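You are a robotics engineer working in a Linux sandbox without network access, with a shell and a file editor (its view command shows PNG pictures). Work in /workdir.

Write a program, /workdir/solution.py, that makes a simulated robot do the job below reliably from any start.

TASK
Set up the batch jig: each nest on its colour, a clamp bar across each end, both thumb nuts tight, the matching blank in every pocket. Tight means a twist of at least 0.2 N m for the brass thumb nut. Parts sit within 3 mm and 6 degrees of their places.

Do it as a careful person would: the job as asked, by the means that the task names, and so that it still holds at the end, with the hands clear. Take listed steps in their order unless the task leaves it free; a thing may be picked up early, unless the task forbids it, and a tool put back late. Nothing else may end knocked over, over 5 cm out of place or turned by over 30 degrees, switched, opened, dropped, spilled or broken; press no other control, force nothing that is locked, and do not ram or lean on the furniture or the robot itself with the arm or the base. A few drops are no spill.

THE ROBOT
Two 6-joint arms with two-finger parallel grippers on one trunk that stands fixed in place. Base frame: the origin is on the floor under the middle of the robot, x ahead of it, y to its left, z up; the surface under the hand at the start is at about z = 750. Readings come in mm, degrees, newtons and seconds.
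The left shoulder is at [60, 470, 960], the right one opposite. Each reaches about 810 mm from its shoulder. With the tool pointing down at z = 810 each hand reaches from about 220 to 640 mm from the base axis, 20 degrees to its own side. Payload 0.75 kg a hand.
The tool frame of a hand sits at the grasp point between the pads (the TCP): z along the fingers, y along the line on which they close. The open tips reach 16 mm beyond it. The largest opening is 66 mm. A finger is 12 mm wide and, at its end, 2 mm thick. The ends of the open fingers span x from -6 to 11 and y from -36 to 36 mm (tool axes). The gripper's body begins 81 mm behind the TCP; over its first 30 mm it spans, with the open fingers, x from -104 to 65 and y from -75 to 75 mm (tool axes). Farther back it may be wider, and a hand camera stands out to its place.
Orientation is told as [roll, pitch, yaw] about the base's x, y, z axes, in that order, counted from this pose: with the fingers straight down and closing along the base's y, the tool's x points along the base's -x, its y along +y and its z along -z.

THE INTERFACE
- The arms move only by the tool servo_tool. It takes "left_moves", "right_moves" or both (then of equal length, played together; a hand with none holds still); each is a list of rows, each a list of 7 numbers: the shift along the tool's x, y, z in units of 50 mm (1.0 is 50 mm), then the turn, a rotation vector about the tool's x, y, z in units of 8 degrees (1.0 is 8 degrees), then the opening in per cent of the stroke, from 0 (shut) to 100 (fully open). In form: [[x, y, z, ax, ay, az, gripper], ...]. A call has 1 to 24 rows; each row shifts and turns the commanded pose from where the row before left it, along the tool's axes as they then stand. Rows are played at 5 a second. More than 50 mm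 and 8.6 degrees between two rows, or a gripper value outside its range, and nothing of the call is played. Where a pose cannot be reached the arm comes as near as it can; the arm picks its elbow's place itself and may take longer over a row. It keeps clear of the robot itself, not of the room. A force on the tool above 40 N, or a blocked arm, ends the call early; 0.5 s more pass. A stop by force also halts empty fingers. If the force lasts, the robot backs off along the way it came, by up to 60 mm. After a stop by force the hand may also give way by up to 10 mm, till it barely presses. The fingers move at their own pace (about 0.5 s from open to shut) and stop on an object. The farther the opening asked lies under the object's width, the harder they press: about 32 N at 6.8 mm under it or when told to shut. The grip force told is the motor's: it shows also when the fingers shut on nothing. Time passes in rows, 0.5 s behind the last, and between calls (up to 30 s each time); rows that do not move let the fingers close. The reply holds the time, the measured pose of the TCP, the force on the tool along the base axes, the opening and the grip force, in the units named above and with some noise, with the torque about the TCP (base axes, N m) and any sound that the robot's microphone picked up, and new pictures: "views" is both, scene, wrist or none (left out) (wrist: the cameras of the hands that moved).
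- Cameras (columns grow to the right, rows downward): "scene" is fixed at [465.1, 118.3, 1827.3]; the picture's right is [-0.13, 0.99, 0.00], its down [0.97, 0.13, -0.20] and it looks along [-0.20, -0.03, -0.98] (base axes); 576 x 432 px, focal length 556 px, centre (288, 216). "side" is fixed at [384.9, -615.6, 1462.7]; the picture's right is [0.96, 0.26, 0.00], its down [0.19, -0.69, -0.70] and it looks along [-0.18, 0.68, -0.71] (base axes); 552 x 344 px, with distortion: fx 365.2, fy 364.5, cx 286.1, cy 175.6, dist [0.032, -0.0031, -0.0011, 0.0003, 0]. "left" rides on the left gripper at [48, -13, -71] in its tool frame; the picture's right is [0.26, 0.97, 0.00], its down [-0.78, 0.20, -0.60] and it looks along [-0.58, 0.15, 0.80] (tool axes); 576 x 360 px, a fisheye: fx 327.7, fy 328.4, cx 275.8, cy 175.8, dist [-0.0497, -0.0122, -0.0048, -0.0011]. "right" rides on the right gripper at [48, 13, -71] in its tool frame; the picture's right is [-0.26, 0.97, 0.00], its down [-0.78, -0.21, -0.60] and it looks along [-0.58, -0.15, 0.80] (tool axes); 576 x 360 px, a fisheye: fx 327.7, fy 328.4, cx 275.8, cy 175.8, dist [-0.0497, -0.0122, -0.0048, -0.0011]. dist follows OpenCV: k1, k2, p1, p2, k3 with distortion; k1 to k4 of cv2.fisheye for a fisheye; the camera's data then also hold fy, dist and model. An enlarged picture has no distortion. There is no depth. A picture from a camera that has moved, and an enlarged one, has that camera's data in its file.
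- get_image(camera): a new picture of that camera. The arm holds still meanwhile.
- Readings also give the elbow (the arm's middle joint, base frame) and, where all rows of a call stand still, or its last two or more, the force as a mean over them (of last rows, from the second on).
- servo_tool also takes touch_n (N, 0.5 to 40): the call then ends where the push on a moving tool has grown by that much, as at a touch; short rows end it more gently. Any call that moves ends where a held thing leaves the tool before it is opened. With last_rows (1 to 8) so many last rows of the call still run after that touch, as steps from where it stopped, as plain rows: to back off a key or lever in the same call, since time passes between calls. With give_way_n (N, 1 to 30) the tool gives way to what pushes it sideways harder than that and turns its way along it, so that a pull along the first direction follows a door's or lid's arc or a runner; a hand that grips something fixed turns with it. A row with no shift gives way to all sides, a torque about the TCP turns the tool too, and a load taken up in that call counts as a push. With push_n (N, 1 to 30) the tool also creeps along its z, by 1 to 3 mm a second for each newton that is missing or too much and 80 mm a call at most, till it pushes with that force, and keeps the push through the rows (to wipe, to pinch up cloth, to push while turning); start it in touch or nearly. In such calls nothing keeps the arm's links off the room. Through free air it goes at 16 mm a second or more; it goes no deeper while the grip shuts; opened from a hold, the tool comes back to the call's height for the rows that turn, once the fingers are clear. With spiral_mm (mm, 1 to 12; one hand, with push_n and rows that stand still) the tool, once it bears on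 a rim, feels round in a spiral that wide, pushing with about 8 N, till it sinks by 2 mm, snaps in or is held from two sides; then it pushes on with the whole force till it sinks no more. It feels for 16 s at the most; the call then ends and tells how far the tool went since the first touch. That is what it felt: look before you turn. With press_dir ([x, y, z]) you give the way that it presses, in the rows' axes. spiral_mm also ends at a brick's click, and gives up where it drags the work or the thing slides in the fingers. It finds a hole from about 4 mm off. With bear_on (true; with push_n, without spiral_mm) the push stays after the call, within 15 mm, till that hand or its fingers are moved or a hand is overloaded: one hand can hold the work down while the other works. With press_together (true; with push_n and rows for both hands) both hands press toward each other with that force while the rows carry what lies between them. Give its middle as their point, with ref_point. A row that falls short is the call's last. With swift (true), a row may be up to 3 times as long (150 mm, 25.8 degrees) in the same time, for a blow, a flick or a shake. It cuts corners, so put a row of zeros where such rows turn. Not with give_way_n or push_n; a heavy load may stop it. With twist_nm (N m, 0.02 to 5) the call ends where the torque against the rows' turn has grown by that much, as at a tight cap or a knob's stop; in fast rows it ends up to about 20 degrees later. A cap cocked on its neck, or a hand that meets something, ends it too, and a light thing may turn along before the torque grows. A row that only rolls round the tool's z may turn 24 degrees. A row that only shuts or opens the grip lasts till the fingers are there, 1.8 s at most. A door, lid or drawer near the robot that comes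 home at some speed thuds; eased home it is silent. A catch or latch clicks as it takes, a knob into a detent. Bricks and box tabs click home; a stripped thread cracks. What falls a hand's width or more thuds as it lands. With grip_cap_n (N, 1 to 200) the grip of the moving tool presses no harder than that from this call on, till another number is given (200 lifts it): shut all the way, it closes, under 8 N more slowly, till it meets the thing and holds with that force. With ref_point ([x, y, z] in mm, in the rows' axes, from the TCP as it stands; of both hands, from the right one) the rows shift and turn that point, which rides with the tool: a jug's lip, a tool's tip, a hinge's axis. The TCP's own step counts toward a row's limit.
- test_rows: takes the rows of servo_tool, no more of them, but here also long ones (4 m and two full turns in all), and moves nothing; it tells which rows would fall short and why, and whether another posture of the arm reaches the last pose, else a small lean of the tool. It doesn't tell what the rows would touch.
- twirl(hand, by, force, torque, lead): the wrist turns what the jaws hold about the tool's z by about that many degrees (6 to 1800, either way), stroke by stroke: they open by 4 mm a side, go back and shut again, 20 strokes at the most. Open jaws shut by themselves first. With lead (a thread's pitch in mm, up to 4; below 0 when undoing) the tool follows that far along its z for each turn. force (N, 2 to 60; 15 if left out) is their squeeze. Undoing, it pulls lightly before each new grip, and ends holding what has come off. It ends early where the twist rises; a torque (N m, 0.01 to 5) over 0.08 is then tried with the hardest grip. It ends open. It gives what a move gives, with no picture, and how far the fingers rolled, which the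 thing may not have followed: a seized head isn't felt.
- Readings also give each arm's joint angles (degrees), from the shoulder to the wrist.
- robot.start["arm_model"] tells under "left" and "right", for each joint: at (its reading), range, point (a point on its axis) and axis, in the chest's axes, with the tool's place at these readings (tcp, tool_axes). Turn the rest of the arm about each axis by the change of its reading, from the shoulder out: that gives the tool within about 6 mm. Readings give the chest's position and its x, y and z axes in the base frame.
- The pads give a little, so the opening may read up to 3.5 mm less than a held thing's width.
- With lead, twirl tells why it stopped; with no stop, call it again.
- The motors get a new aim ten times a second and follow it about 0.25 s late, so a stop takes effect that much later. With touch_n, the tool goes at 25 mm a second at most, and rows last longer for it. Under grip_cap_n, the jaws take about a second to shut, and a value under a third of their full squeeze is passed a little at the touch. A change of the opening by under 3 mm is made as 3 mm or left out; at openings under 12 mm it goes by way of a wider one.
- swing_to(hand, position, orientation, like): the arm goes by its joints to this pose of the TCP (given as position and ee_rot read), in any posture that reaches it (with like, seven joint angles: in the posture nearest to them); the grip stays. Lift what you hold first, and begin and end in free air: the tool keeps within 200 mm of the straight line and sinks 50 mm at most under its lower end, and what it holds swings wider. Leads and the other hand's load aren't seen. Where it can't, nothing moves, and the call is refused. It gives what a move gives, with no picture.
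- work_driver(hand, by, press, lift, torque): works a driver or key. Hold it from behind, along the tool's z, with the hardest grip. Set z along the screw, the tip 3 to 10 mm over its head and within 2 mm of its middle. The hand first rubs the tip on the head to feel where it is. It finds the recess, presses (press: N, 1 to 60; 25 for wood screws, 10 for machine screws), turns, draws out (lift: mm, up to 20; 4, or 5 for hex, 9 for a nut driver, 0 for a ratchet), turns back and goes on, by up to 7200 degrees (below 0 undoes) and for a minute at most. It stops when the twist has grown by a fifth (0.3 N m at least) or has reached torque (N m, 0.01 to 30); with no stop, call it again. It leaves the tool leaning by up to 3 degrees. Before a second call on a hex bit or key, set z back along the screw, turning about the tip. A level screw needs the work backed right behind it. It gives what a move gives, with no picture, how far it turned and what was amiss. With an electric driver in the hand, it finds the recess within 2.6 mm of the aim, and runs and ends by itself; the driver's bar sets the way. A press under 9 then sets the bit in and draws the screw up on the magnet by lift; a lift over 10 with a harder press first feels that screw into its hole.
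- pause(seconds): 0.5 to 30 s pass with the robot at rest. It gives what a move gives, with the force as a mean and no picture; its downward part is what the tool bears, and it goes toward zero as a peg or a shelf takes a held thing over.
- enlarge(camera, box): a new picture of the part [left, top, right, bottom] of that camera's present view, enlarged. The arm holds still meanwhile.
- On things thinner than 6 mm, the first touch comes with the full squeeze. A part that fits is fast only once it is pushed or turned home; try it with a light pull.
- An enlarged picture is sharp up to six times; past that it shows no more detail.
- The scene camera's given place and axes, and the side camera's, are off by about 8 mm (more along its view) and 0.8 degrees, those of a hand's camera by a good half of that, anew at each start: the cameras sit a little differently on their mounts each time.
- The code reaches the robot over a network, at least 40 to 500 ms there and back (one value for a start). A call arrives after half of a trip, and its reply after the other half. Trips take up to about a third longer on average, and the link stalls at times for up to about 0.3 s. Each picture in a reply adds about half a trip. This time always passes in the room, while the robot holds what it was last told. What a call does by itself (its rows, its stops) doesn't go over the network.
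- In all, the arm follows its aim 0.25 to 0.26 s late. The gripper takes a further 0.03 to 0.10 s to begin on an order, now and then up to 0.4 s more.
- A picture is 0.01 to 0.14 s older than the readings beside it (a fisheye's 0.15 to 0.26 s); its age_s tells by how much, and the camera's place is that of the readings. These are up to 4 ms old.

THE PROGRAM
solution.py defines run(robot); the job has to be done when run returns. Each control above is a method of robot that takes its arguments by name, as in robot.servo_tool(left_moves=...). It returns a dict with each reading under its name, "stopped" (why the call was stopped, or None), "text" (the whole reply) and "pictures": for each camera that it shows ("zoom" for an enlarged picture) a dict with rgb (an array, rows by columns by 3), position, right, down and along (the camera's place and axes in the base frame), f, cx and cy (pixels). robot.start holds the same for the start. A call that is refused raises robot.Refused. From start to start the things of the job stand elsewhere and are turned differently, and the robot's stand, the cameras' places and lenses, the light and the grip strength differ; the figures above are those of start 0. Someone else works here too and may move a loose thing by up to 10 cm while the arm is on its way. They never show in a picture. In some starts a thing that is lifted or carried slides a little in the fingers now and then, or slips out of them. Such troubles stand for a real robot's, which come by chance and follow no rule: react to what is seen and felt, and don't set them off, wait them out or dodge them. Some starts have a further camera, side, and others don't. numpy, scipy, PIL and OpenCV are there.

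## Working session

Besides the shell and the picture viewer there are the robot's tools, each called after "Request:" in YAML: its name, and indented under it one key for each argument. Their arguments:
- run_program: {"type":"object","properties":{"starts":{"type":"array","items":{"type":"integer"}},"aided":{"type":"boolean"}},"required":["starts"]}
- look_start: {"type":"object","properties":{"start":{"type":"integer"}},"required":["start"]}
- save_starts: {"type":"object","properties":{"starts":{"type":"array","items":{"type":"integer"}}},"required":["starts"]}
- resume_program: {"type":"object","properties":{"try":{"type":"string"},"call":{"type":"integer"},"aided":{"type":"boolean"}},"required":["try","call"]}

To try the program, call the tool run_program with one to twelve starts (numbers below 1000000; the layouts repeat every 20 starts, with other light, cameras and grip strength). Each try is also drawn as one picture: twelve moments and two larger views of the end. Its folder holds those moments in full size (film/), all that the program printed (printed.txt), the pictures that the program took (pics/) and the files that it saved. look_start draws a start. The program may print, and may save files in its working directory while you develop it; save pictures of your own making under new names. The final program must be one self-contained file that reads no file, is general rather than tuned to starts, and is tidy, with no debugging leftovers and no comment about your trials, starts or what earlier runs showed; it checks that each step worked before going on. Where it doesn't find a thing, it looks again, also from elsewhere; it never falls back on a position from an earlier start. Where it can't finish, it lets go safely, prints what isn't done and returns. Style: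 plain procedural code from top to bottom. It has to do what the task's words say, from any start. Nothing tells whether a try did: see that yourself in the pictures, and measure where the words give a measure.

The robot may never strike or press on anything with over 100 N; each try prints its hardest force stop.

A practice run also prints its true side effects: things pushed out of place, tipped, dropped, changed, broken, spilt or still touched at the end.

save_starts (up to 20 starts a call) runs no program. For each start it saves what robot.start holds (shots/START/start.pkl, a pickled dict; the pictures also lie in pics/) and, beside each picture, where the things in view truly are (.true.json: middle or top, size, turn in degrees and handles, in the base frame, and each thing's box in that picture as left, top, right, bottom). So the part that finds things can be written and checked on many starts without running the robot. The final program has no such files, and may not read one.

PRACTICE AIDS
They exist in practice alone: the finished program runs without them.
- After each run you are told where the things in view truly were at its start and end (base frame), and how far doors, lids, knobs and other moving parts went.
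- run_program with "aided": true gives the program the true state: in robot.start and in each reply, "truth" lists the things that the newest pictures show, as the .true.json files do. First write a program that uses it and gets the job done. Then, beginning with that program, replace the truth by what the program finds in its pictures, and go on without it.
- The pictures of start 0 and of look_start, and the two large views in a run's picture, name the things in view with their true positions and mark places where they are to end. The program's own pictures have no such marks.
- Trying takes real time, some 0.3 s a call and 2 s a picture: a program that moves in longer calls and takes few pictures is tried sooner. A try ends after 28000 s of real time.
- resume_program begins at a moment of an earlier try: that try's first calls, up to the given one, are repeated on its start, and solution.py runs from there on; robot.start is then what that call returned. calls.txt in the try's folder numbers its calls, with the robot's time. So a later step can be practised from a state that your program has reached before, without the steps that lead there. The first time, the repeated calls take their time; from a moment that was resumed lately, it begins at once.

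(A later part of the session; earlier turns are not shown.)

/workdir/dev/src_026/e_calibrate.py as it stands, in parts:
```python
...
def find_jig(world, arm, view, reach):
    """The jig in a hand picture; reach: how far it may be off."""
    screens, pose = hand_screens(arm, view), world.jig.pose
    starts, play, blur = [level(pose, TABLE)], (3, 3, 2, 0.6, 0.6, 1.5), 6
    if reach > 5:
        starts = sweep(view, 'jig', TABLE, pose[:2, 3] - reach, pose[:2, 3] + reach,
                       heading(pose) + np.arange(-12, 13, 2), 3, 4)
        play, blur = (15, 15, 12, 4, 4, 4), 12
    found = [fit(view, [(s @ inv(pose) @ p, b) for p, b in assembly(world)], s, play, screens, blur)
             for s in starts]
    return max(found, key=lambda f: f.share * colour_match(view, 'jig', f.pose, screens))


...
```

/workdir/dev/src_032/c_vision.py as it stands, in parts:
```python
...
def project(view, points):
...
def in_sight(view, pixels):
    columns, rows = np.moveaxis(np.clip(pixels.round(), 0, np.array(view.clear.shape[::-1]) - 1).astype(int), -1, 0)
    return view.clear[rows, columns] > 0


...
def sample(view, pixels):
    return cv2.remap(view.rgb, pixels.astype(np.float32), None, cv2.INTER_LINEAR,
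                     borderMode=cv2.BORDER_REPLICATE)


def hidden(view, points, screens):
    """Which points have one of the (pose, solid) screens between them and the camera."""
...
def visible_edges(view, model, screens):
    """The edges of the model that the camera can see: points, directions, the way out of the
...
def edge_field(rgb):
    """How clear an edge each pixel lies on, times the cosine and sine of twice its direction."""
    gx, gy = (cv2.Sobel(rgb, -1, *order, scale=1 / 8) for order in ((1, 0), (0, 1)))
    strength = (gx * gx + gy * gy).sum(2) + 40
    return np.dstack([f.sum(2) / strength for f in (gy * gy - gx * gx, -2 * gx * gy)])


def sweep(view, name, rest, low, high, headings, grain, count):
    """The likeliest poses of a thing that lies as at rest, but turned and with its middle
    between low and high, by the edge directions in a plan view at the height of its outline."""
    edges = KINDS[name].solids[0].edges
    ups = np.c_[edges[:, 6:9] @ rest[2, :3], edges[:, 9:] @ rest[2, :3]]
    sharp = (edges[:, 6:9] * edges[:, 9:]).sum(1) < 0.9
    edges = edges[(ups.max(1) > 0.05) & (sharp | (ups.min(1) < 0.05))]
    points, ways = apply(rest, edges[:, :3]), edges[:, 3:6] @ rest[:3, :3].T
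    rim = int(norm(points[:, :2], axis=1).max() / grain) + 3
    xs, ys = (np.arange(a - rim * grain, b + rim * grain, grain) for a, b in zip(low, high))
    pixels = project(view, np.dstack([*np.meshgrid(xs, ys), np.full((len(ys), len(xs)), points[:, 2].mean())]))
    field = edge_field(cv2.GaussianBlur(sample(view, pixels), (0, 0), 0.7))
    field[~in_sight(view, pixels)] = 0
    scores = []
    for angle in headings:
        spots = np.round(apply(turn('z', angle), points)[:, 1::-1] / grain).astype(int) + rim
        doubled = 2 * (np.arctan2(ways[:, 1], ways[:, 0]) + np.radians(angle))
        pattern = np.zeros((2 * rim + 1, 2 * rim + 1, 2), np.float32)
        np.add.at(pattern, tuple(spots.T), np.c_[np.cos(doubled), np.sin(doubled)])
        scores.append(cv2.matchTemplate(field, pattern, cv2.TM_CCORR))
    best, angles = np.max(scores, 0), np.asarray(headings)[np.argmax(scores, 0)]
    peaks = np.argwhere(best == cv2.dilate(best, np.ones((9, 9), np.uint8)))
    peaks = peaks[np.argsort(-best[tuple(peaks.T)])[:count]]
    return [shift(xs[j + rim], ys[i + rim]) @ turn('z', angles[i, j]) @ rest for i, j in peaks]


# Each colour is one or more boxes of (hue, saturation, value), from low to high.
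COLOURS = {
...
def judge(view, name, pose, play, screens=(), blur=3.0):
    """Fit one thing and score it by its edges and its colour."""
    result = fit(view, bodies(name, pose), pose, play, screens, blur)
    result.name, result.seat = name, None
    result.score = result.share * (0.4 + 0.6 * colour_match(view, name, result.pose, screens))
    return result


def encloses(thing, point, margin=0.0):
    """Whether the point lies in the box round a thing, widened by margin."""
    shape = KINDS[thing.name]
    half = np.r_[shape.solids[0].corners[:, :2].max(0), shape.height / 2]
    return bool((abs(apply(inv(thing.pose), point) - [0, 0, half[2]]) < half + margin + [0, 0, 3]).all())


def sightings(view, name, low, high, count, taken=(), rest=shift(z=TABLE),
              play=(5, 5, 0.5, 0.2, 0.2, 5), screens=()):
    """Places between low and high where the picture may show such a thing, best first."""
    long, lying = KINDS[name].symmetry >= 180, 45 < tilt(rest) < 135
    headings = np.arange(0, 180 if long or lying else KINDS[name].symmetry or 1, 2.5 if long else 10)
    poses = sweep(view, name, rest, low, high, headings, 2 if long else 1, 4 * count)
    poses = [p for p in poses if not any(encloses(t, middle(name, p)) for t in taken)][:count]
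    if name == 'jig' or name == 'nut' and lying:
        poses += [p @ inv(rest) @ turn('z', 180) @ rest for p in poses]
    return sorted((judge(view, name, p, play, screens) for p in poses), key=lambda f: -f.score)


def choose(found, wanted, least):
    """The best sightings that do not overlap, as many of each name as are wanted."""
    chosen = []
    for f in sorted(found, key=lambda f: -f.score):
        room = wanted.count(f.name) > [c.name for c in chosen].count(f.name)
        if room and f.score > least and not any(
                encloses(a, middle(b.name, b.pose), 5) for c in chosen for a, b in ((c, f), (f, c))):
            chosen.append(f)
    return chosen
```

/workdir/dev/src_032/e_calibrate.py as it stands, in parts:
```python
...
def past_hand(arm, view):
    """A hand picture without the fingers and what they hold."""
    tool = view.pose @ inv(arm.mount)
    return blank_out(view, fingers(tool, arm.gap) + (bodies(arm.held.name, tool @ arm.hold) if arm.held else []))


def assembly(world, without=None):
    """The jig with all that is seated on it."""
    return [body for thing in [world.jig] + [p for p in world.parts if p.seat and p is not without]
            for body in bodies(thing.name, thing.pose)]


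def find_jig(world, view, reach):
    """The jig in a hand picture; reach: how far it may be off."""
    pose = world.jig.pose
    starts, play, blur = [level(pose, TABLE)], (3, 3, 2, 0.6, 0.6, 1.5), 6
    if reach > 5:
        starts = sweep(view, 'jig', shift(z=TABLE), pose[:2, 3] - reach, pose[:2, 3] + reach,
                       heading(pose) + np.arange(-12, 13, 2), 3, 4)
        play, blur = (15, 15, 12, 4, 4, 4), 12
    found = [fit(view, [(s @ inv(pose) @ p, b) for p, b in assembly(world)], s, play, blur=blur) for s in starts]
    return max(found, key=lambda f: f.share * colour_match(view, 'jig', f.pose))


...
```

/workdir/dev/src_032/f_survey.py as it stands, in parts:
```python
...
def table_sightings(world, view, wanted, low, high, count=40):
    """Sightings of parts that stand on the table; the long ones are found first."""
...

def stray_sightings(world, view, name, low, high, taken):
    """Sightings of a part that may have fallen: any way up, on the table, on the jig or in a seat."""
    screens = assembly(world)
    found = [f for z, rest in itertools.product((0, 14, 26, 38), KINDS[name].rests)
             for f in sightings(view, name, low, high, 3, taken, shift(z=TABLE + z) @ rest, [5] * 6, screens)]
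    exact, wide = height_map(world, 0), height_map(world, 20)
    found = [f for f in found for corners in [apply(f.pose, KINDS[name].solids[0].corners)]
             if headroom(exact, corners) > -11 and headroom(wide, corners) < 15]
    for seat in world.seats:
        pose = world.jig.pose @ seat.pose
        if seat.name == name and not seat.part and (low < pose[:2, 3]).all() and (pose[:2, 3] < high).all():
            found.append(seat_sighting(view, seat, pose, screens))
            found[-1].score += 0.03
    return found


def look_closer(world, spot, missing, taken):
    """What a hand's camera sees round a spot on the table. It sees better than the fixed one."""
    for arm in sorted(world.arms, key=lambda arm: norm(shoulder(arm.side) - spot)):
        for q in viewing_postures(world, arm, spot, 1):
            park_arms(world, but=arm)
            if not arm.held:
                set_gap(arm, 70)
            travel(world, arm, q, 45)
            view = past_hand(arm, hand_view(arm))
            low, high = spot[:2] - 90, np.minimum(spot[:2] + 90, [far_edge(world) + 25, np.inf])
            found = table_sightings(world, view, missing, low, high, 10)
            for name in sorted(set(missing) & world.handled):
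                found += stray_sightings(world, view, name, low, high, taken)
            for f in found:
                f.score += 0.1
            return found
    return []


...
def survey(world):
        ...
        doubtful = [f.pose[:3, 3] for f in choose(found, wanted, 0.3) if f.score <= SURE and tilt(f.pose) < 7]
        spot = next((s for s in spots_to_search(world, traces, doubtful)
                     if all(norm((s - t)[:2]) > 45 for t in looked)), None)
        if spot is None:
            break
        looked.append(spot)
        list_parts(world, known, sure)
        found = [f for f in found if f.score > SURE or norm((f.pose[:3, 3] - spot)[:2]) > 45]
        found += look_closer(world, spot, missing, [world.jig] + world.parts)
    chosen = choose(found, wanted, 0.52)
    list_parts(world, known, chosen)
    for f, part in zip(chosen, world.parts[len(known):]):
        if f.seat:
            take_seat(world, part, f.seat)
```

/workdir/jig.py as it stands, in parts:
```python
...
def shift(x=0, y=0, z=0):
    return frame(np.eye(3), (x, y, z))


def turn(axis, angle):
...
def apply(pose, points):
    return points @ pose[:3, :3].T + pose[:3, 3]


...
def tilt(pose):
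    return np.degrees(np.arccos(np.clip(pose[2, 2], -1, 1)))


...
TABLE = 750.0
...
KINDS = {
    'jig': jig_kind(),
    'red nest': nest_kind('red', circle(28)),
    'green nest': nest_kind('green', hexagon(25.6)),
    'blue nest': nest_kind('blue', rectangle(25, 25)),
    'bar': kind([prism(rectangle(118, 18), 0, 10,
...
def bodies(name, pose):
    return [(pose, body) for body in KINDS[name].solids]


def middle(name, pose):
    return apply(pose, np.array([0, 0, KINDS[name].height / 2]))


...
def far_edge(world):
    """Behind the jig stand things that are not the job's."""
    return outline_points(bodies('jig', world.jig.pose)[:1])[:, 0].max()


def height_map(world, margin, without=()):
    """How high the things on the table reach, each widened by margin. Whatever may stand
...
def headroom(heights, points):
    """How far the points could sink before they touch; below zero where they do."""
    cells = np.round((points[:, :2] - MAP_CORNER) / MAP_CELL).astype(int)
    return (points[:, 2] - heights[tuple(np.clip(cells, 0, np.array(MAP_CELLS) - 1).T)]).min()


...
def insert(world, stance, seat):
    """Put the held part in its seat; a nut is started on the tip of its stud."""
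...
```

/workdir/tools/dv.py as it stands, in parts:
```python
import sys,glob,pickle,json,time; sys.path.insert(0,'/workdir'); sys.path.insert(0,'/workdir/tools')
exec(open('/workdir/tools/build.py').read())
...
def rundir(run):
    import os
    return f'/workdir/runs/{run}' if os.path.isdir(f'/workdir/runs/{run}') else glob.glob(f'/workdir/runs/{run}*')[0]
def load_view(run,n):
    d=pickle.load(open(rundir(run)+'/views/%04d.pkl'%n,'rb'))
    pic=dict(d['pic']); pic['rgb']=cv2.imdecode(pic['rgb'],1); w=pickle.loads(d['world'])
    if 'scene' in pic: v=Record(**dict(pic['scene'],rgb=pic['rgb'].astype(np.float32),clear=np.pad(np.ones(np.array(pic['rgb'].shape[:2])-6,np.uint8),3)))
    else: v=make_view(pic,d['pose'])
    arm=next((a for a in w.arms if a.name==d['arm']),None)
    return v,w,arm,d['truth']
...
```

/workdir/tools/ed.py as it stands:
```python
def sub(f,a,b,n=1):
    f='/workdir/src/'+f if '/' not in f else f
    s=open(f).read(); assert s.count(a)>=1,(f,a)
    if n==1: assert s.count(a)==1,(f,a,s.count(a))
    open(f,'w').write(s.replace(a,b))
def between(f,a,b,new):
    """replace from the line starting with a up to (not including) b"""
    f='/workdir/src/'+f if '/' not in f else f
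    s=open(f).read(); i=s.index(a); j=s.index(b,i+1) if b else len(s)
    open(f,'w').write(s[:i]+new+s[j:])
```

View /workdir/view/a.png

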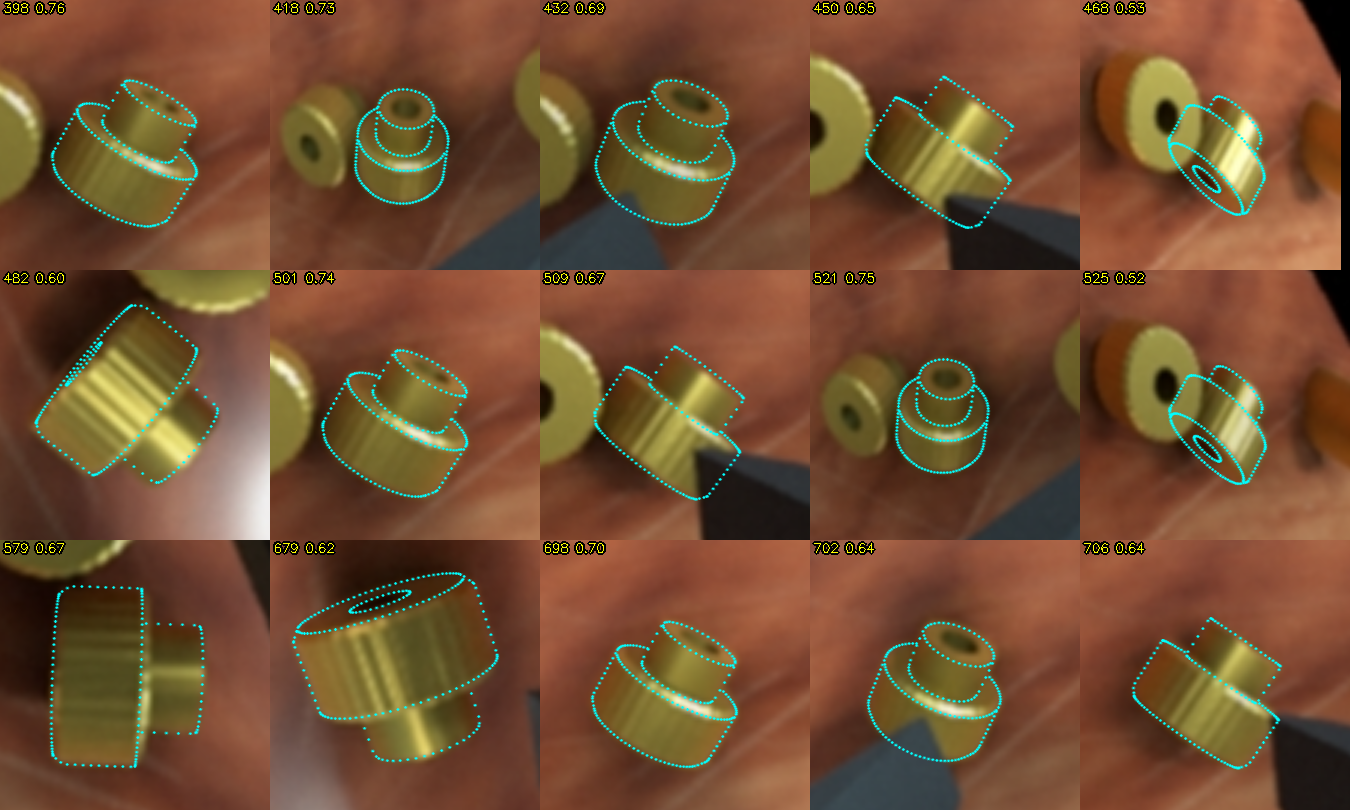

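```bash
cd /workdir; cp -r src dev/src_034; cat > /tmp/edit.py <<'EOF'
import sys; sys.path.insert(0,'/workdir/tools')
from ed import *
between('c_vision.py','def sweep(','# Each colour is','''def plan_field(view, xs, ys, z):
    """The edge field of the picture as it falls on a level grid at height z."""
    pixels = project(view, np.dstack([*np.meshgrid(xs, ys), np.full((len(ys), len(xs)), z)]))
    return edge_field(cv2.GaussianBlur(sample(view, pixels), (0, 0), 0.7)) * in_sight(view, pixels)[..., None]


def edge_match(field, points, ways, rim):
    """How well edges agree with the field at each place; points count cells from that place."""
    cells = np.clip(np.round(points[:, 1::-1]).astype(int), -rim, rim) + rim
    doubled = 2 * np.arctan2(ways[:, 1], ways[:, 0])
    pattern = np.zeros((2 * rim + 1, 2 * rim + 1, 2), np.float32)
    np.add.at(pattern, tuple(cells.T), np.c_[np.cos(doubled), np.sin(doubled)])
    return cv2.matchTemplate(field, pattern, cv2.TM_CCORR)


def sweep(view, name, z, low, high, headings, grain, count):
    """The likeliest poses of a thing that stands at height z with its middle between low and
    high, by the edge directions in a plan view at the height of its top."""
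    edges = KINDS[name].solids[0].edges
    ups, sharp = edges[:, [8, 11]], (edges[:, 6:9] * edges[:, 9:]).sum(1) < 0.9
    points, ways = np.hsplit(edges[(ups.max(1) > 0.05) & (sharp | (ups.min(1) < 0.05)), :6], 2)
    rim = int(norm(points[:, :2], axis=1).max() / grain) + 3
    xs, ys = (np.arange(a - rim * grain, b + rim * grain, grain) for a, b in zip(low, high))
    field = plan_field(view, xs, ys, z + points[:, 2].mean())
    scores = [edge_match(field, apply(turn('z', a), points) / grain, apply(turn('z', a), ways), rim) for a in headings]
    best, angles = np.max(scores, 0), np.asarray(headings)[np.argmax(scores, 0)]
    peaks = np.argwhere(best == cv2.dilate(best, np.ones((9, 9), np.uint8)))
    peaks = peaks[np.argsort(-best[tuple(peaks.T)])[:count]]
    return [shift(xs[j + rim], ys[i + rim], z) @ turn('z', angles[i, j]) for i, j in peaks]


def slant_sweep(view, name, rest, spot, reach):
    """The likeliest poses, with their scores, of a small thing that lies fallen over within reach
    of the spot. Its outline depends on the line of sight, and is cast along that."""
    eye, z, rim = view.pose[:3, 3], spot[2] + middle(name, rest)[2], 36
    field = plan_field(view, *(c + np.arange(-reach - rim, reach + rim + 1) for c in spot[:2]), z)
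    whole, found = Record(**dict(vars(view), clear=np.ones_like(view.clear))), []
    for angle in range(0, 360 if tilt(rest) < 135 else 1, 12):
        pose = shift(*spot) @ turn('z', angle) @ rest
        points, ways, _, _ = visible_edges(whole, bodies(name, pose), [])
        a, b = (eye + (p - eye) * (z - eye[2]) / (p[:, 2:] - eye[2]) for p in (points, points + 0.1 * ways))
        scores = edge_match(field, a - spot, b - a, rim) / len(a)
        i, j = np.unravel_index(scores.argmax(), scores.shape)
        found.append(Record(score=scores[i, j], pose=shift(j - reach, i - reach) @ pose))
    return sorted(found, key=lambda f: -f.score)[:3]


''')
between('c_vision.py','def sightings(','def choose','''def sightings(view, name, low, high, count, taken=(), z=TABLE, play=(5, 5, 0.5, 0.2, 0.2, 5), screens=()):
    """Places between low and high where the picture may show such a thing upright, best first."""
    long = KINDS[name].symmetry >= 180
    headings = np.arange(0, 180 if long else KINDS[name].symmetry or 1, 2.5 if long else 10)
    poses = sweep(view, name, z, low, high, headings, 2 if long else 1, 4 * count)
    poses = [p for p in poses if not any(encloses(t, middle(name, p)) for t in taken)][:count]
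    if name == 'jig':
        poses += [p @ turn('z', 180) for p in poses]
    return sorted((judge(view, name, p, play, screens) for p in poses), key=lambda f: -f.score)


''')
sub('e_calibrate.py',"sweep(view, 'jig', shift(z=TABLE),","sweep(view, 'jig', TABLE,")
sub('f_survey.py',"sweep(view, 'jig', shift(z=TABLE),","sweep(view, 'jig', TABLE,")
between('f_survey.py','def stray_sightings','    for seat in world.seats:','''def explained(world, view, name, pose):
    """Whether the line of sight through this pose meets a known part of the same colour."""
    eye, point = view.pose[:3, 3], middle(name, pose)
    foot = eye + (point - eye) * (TABLE - eye[2]) / (point[2] - eye[2])
    return hidden(view, foot[None], [body for part in world.parts for body in bodies(part.name, part.pose)
                                     if KINDS[part.name].paint[0][0] == KINDS[name].paint[0][0]])[0]


def stray_sightings(world, view, name, low, high):
    """Sightings of a part that may have fallen: any way up, on the table, on the jig or in a seat."""
    screens, taken, levels = assembly(world), [world.jig] + world.parts, TABLE + np.array([0, 14, 26, 38])
    exact, wide = height_map(world, 0), height_map(world, 20)
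    found = [f for z in levels for f in sightings(view, name, low, high, 3, taken, z, [5] * 6, screens)]
    spots = np.array(list(itertools.product(*(np.arange(a + 22, b + 22, 45) for a, b in zip(low, high)), levels)))
    fallen = [f for spot in spots if headroom(wide, spot[None]) < 8
              for rest in KINDS[name].rests[1:] for f in slant_sweep(view, name, rest, spot, 23)
              if headroom(exact, middle(name, f.pose)[None]) > 0 and not explained(world, view, name, f.pose)]
    found += [judge(view, name, f.pose, [5] * 6, screens) for f in sorted(fallen, key=lambda f: -f.score)[:16]]
    found = [f for f in found for corners in [apply(f.pose, KINDS[name].solids[0].corners)]
             if headroom(exact, corners) > -11 and headroom(wide, corners) < 15
             and not explained(world, view, name, f.pose)]
''')
sub('f_survey.py','def look_closer(world, spot, missing, taken):','def look_closer(world, spot, missing):')
sub('f_survey.py','stray_sightings(world, view, name, low, high, taken)\n','stray_sightings(world, view, name, low, high)\n')
sub('f_survey.py','look_closer(world, spot, missing, [world.jig] + world.parts)','look_closer(world, spot, missing)')
EOF
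python /tmp/edit.py; cat > tools/an61.py <<'EOF'
from dv import *
import re
run='034_start309'
for l in open(rundir(run)+'/log.txt'):
    m=re.match(r"\s*(\d+).*look_closer -> \[(.*?)\]",l)
    if not m or int(m[1])>900: continue
    n=int(m[1]); spot=np.array([float(x) for x in m[2].split()])
    v,w,arm,truth=load_view(run,n)
    off=w.jig.pose[:3,3]-[490,140,750]; c=np.array([394,-221,763.])+off
    v=past_hand(arm,v); t0=time.time()
    low, high = spot[:2] - 90, np.minimum(spot[:2] + 90, [far_edge(w) + 25, np.inf])
    F=table_sightings(w,v,['nut'],low,high,10)+stray_sightings(w,v,'nut',low,high)
    F=choose(F,['nut']*3,0.4)
    print(n,spot[:2].round(),'IN ' if (abs(c-spot)[:2]<90).all() else '   ','%.1fs'%(time.time()-t0),' | '.join('%.2f %s t%.0f h%.0f'%(f.score,(middle('nut',f.pose)-c).round(),tilt(f.pose),np.degrees(np.arctan2(f.pose[1,2],f.pose[0,2]))) for f in F))
EOF
python tools/an61.py
```

```text
393 [472.  47.]     4.5s 
398 [ 373. -230.] IN  2.3s 0.76 [ 1. -1.  1.] t92 h-43 | 0.72 [ -9. -30.  -2.] t0 h-75
403 [371.  65.]     3.5s 0.45 [-23. 267.  15.] t97 h-167 | 0.42 [-35. 350.  -2.] t0 h-103
408 [496. -55.]     3.1s 0.56 [183. 184.  40.] t87 h92
413 [496. 185.]     4.8s 
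418 [371. -55.]     3.2s 
423 [371. 185.]     3.5s 0.52 [-33. 346.  -3.] t0 h157
428 [ 496. -175.]     3.1s 
432 [ 371. -175.] IN  2.7s 0.75 [ -9. -31.  -2.] t0 h60 | 0.69 [ 1. -2.  0.] t92 h-44 | 0.43 [ 6. 63. -2.] t0 h76
437 [496. 305.]     3.2s 0.67 [113. 465.  26.] t93 h90
441 [371. 305.]     2.2s 
446 [ 496. -295.]     2.6s 0.49 [188. -21.  48.] t98 h-91
450 [ 371. -295.] IN  2.4s 0.68 [ -9. -29.  -2.] t0 h-111 | 0.64 [-1. -2.  7.] t93 h-42 | 0.46 [  5.   1. -18.] t2 h114
455 [496. 425.]     3.2s 
459 [371. 425.]     2.1s 
464 [ 496. -415.]     2.6s 
468 [ 371. -415.]     2.2s 0.43 [   8. -140.   -2.] t0 h-52 | 0.40 [ -80. -252.   -1.] t94 h-0
473 [496. 545.]     2.6s 
477 [371. 545.]     1.6s 
501 [ 370. -228.] IN  2.3s 0.74 [ 1. -1.  2.] t92 h-44 | 0.74 [ -9. -30.  -2.] t0 h-107
505 [ 365. -172.] IN  3.2s 0.79 [ 1. -0.  2.] t92 h-44 | 0.50 [ -9. -29.  -3.] t0 h75 | 0.48 [ 5. 67. -2.] t0 h-91
509 [ 371. -295.] IN  2.8s 0.69 [ -9. -29.  -2.] t0 h-102 | 0.65 [-2. -3. 12.] t88 h-44 | 0.49 [  5.   0. -17.] t3 h109
513 [ 496. -175.]     3.6s 
517 [ 496. -295.]     2.8s 0.46 [185. -27.  50.] t105 h-90
521 [371. -55.]     3.4s 
525 [ 371. -415.]     2.3s 0.40 [ -80. -248.    3.] t94 h-0 | 0.40 [   8. -140.   -3.] t0 h-95
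529 [496. -55.]     3.4s 
533 [ 496. -415.]     2.7s 
538 [371.  65.]     3.8s 0.48 [-35. 350.  -1.] t0 h-35
542 [496.  65.]     5.0s 
546 [371. 185.]     4.0s 0.50 [-33. 346.  -3.] t0 h160
550 [496. 185.]     5.8s 
554 [371. 305.]     2.5s 
558 [496. 305.]     3.8s 
562 [371. 425.]     2.3s 
566 [496. 425.]     3.6s 
570 [371. 545.]     2.0s 0.42 [ 43. 855.  -0.] t90 h-51
574 [496. 545.]     3.0s 
698 [ 377. -229.] IN  2.3s 0.70 [ 2. -1. -1.] t91 h-43
702 [ 371. -175.] IN  2.9s 0.64 [ 1. -1.  2.] t91 h-44 | 0.45 [ 6. 63. -2.] t0 h20
706 [ 371. -295.] IN  2.3s 0.65 [-0. -2.  6.] t90 h-42 | 0.41 [ -81. -113.   -1.] t93 h0
710 [ 496. -175.]     3.5s 
714 [ 496. -295.]     2.7s 0.45 [192. -28.  43.] t110 h-90
718 [371. -55.]     3.1s 
722 [ 371. -415.]     2.4s 0.42 [   8. -141.   -2.] t0 h-75
726 [496. -55.]     3.3s 
730 [ 496. -415.]     2.8s 
735 [371.  65.]     3.7s 0.49 [-35. 350.  -1.] t0 h-30 | 0.48 [-29. 271.  30.] t91 h106
739 [496.  65.]     4.6s 
743 [371. 185.]     4.0s 0.51 [-33. 346.  -3.] t0 h154
747 [496. 185.]     5.6s 0.45 [194. 378.  35.] t88 h-96 | 0.41 [210. 354.  39.] t89 h82
751 [371. 305.]     2.5s 
755 [496. 305.]     3.9s 0.42 [113. 464.  24.] t93 h90
759 [371. 425.]     2.4s 
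763 [496. 425.]     3.8s 
767 [371. 545.]     1.9s 
771 [496. 545.]     2.9s 
795 [331. 127.]     3.4s 
799 [371. 185.]     3.7s 0.69 [-33. 348.  -3.] t0 h74
803 [371.  65.]     4.0s 0.47 [ 92. 261.  34.] t85 h-92 | 0.46 [-34. 350.  -2.] t0 h-115 | 0.40 [-23. 267.  16.] t97 h-166
807 [496. 185.]     5.4s 0.44 [ 59. 413.  51.] t87 h0 | 0.42 [ 60. 419.  23.] t88 h1
811 [496.  65.]     4.9s 
815 [371. 305.]     2.5s 
820 [371. -55.]     3.6s 
825 [496. 305.]     3.9s 
830 [496. -55.]     3.6s 0.56 [193. 185.  31.] t87 h93
835 [371. 425.]     2.3s 0.41 [ 24. 779.   4.] t94 h156 | 0.40 [-60. 640.   3.] t86 h21
840 [ 371. -175.] IN  3.2s 0.64 [ 1. -2.  0.] t91 h-44 | 0.44 [ 6. 63. -2.] t0 h87
845 [496. 425.]     3.6s 
850 [ 496. -175.]     3.5s 0.45 [186.  -3.  21.] t13 h-121
855 [371. 545.]     2.0s 
860 [ 371. -295.] IN  2.5s 0.64 [-1. -2.  9.] t90 h-43
865 [496. 545.]     2.9s 
870 [ 496. -295.]     2.7s 0.49 [198.   6.  33.] t99 h172
874 [ 371. -415.]     2.3s 
878 [ 496. -415.]     3.0s 
```

```bash
cd /workdir; ls; wc -l src/*.py; cat src/a_head.py src/b_shapes.py
```

```text
__pycache__
dev
dev_solution.py
jig.py
pics
resume.txt
runs
shots
solution.py
src
start0
tools
view
   72 src/a_head.py
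  160 src/b_shapes.py
  249 src/c_vision.py
  271 src/d_arms.py
  114 src/e_calibrate.py
  191 src/f_survey.py
  166 src/g_plan.py
  108 src/h_handle.py
  194 src/i_seat.py
   96 src/j_job.py
 1621 total
"""Set up the batch jig: nests, clamp bars, thumb nuts, blanks.

The fixed camera finds the things. Each arm is calibrated on the jig with its hand camera, and
every grip and every insertion is aimed by fitting edge models of the parts to hand pictures.
Lengths are in mm, angles in degrees; poses are 4 x 4 matrices in a frame whose table is level.
"""
import itertools
from types import SimpleNamespace as Record

import cv2
import numpy as np
from numpy.linalg import inv, norm
from scipy.optimize import least_squares
from scipy.spatial import ConvexHull
from scipy.spatial.transform import Rotation


class Trouble(Exception):
    """A step did not go as it should; the table has to be looked over again."""


# ---------------------------------------------------------------- poses

def frame(axes, origin=(0, 0, 0)):
    pose = np.eye(4)
    pose[:3, :3], pose[:3, 3] = axes, origin
    return pose


def shift(x=0, y=0, z=0):
    return frame(np.eye(3), (x, y, z))


def turn(axis, angle):
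    i, j = {'x': (1, 2), 'y': (2, 0), 'z': (0, 1)}[axis]
    pose = np.eye(4)
    pose[i, i] = pose[j, j] = np.cos(np.radians(angle))
    pose[j, i] = np.sin(np.radians(angle))
    pose[i, j] = -pose[j, i]
    return pose


def from_six(six):
    """The pose of a shift and a rotation vector."""
    return frame(Rotation.from_rotvec(six[3:], degrees=True).as_matrix(), six[:3])


def to_six(pose):
    return np.r_[pose[:3, 3], Rotation.from_matrix(pose[:3, :3]).as_rotvec(degrees=True)]


def apply(pose, points):
    return points @ pose[:3, :3].T + pose[:3, 3]


def heading(pose):
    return np.degrees(np.arctan2(pose[1, 0], pose[0, 0]))


def tilt(pose):
    return np.degrees(np.arccos(np.clip(pose[2, 2], -1, 1)))


def level(pose, z):
    """The same place and heading, lying flat at height z."""
    return shift(*pose[:2, 3], z) @ turn('z', heading(pose))


def apart(a, b):
    return norm(a[:2, 3] - b[:2, 3])


# ---------------------------------------------------------------- shapes

def polygon(corners, across):
    a = 2 * np.pi * np.arange(corners) / corners
    return across / 2 * np.c_[np.cos(a), np.sin(a)]


def circle(diameter):
    return polygon(40 if diameter > 15 else 16, diameter)


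def hexagon(across_flats):
    return polygon(6, across_flats / np.cos(np.pi / 6))


def rectangle(length, width):
    return np.array([[1, -1], [1, 1], [-1, 1], [-1, -1]]) * [length / 2, width / 2]


def layer(outline, z):
    return np.c_[outline, np.full(len(outline), z)]


def edge_samples(a, b, face1, face2, step):
    """Rows of point, direction and the two face normals along the edge from a to b."""
    count = int(np.ceil(norm(b - a) / step))
    points = a + np.outer((np.arange(count) + 0.5) / count, b - a)
    return np.hstack([points, np.tile(np.r_[(b - a) / norm(b - a), face1, face2], (count, 1))])


def solid(corners, step=2.0, marks=(), fillet=0.5):
    """A convex body; marks are the outlines of holes and prints on its top."""
    hull = ConvexHull(corners)
    normals, edges = hull.equations[:, :3], []
    for f, k in itertools.product(range(len(normals)), range(3)):
        g = hull.neighbors[f, k]
        if g > f and normals[f] @ normals[g] < 0.999:
            a, b = corners[np.delete(hull.simplices[f], k)]
            inset = 0.29 * fillet * (normals[f] + normals[g]) * (normals[f] @ normals[g] < 0.3)
            edges.append(edge_samples(a - inset, b - inset, normals[f], normals[g], step))
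    up = np.array([0, 0, 1.0])
    for outline in marks:
        ring = layer(outline, corners[:, 2].max())
        edges += [edge_samples(a, b, up, 0 * up, step) for a, b in zip(ring, np.roll(ring, -1, 0))]
    return Record(corners=corners, planes=np.unique(hull.equations.round(4), axis=0),
                  edges=np.vstack(edges))


def prism(outline, low, high, **more):
    return solid(np.vstack([layer(outline, low), layer(outline, high)]), **more)


def patches(colour, xs, ys, z):
    return colour, layer(np.array(list(itertools.product(xs, ys)), float), z)


def kind(solids, paint, symmetry, height, width=0, pinch=0, offsets=(0,), fallen=()):
    """symmetry: the turn that leaves it the same; width: across the grip; pinch: the height
    of the finger tips over its foot; offsets: where along its length it may be taken;
    fallen: the other ways in which it can lie."""
    return Record(solids=solids, paint=paint, symmetry=symmetry, height=height, width=width,
                  pinch=pinch, offsets=offsets, rests=[np.eye(4), *fallen])


def on_side(width, middle):
    return shift(z=width / 2) @ turn('y', 90) @ shift(z=-middle)


def nest_kind(colour, pocket):
    marks = [pocket + [x, 0] for x in POCKETS] + [circle(9) + [x, 0] for x in (-PIN, PIN)]
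    return kind([prism(rectangle(196, 41), 0, 10, marks=marks)],
                [patches(colour, (-70, -23.5, 23.5, 70), (-14, -7, 0, 7, 14), 10)],
                180, 10, 41, 1.5, (0, -24, -45, -70))


def blank_kind(colour, outline, symmetry, width, fallen=()):
    spots = np.linspace(-6, 6, 5)
    return kind([prism(outline, 0, 24, step=1.2)], [patches(colour, spots, spots, 24)],
                symmetry, 24, width, 12, fallen=fallen)


def jig_kind():
    half = np.array([[110.5, -8.6], [110.5, 8.6], [68, 8.6], [68, 11.8], [-68, 11.8], [-68, 8.6]])
    stripes = [np.vstack([half, -half]) + [0, y] for y in ROWS.values()]
    solids = [prism(rectangle(226, 156), 0, PLATE, marks=stripes, step=3)]
    for x, y in itertools.product((-PIN, PIN), ROWS.values()):
        top, tip = (39, 4.6) if y else (STUD, 6.4)
        rings = [layer(polygon(12, d) + [x, y], z) for d, z in ((8, PLATE), (8, top - 3), (tip, top))]
        solids.append(solid(np.vstack(rings), step=6))
    paint = [patches(colour, (-104, -97, -72, 72, 97, 104), (y - 4, y + 4), PLATE)
             for colour, y in ROWS.items()]
    return kind(solids, paint, 360, PLATE)


def nut_kind():
    head = [layer(circle(d), z) for d, z in ((26.3, 9), (26.3, 19.5), (24.1, 21))]
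    solids = [solid(np.vstack(head), 1.2, [circle(8.85)], fillet=0), prism(circle(16), 0, 9)]
    return kind(solids, [('brass', layer(circle(14), 21))], 0, 21, 26, 10,
                fallen=[on_side(26, 15), shift(z=21) @ turn('y', 180)])


TABLE = 750.0
PLATE, STUD = 14.0, 42.0                    # heights over the table
PIN, POCKETS = 84.0, (-47.0, 0.0, 47.0)     # places along a nest
ROWS = {'red': -45.0, 'green': 45.0, 'blue': 0.0}
BLANKS = {'seal': 'red', 'hexagon': 'green', 'cube': 'blue'}
KINDS = {
    'jig': jig_kind(),
    'red nest': nest_kind('red', circle(28)),
    'green nest': nest_kind('green', hexagon(25.6)),
    'blue nest': nest_kind('blue', rectangle(25, 25)),
    'bar': kind([prism(rectangle(118, 18), 0, 10,
                       marks=[circle(9.4) + [y, 0] for y in ROWS.values()])],
                [patches('black', (-33, -22, -12, 12, 22, 33), (-4, 0, 4), 10)],
                180, 10, 18, 1.5, (0, -22, -40)),
    'nut': nut_kind(),
    'seal': blank_kind('brass', circle(27), 0, 27, [on_side(27, 12)]),
    'hexagon': blank_kind('copper', hexagon(24.6), 60, 24.6, [on_side(24.6, 12) @ turn('z', 30)]),
    'cube': blank_kind('steel', rectangle(24, 24), 90, 24),
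}


def bodies(name, pose):
    return [(pose, body) for body in KINDS[name].solids]


def middle(name, pose):
    return apply(pose, np.array([0, 0, KINDS[name].height / 2]))


def finger_solids():
    """The wedge and the knuckle of the finger on the +y side, at an opening of zero."""
    wedge = np.array([[-1.6, 0, 16], [8.4, 0, 16], [-1.6, 1.6, 16], [8.4, 1.6, 16],
                      [-17.1, 4.05, -30], [17.2, 5, -30], [-17.1, 21, -30], [17.8, 21, -30]])
    profile = [(-18, -30), (18, -30), (28, -42), (32, -52), (30, -75), (-28, -75)]
    knuckle = np.array([[x, y, z] for x, z in profile for y in (4.5, 21 - (z + 30) / 3)], float)
    return [solid(wedge, 1.5, fillet=0), solid(knuckle, 5, fillet=0)]


FINGER = finger_solids()
PAD = 3.2       # the middle of the finger tips along the tool's x
HOUSING = np.vstack([solid(np.array(list(itertools.product(*box)), float), 8).edges[:, :3] for box in (
    ((-28, 28), (-76, 76), (-99, -79)), ((40, 66), (-23, 23), (-100, -72)),
    ((-110, -68), (-21, 21), (-138, -97)), ((-36, 36), (-36, 36), (-230, -99)))])


def fingers(tool, gap):
    return [(tool @ np.diag([1, side, 1, 1]) @ shift(y=gap / 2), body)
            for side in (1, -1) for body in FINGER]


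def outline_points(model):
    return np.vstack([apply(pose, np.vstack([body.corners, body.edges[::2, :3]]))
                      for pose, body in model])


def hand_points(gap):
    return np.vstack([outline_points(fingers(np.eye(4), gap)), HOUSING])
```

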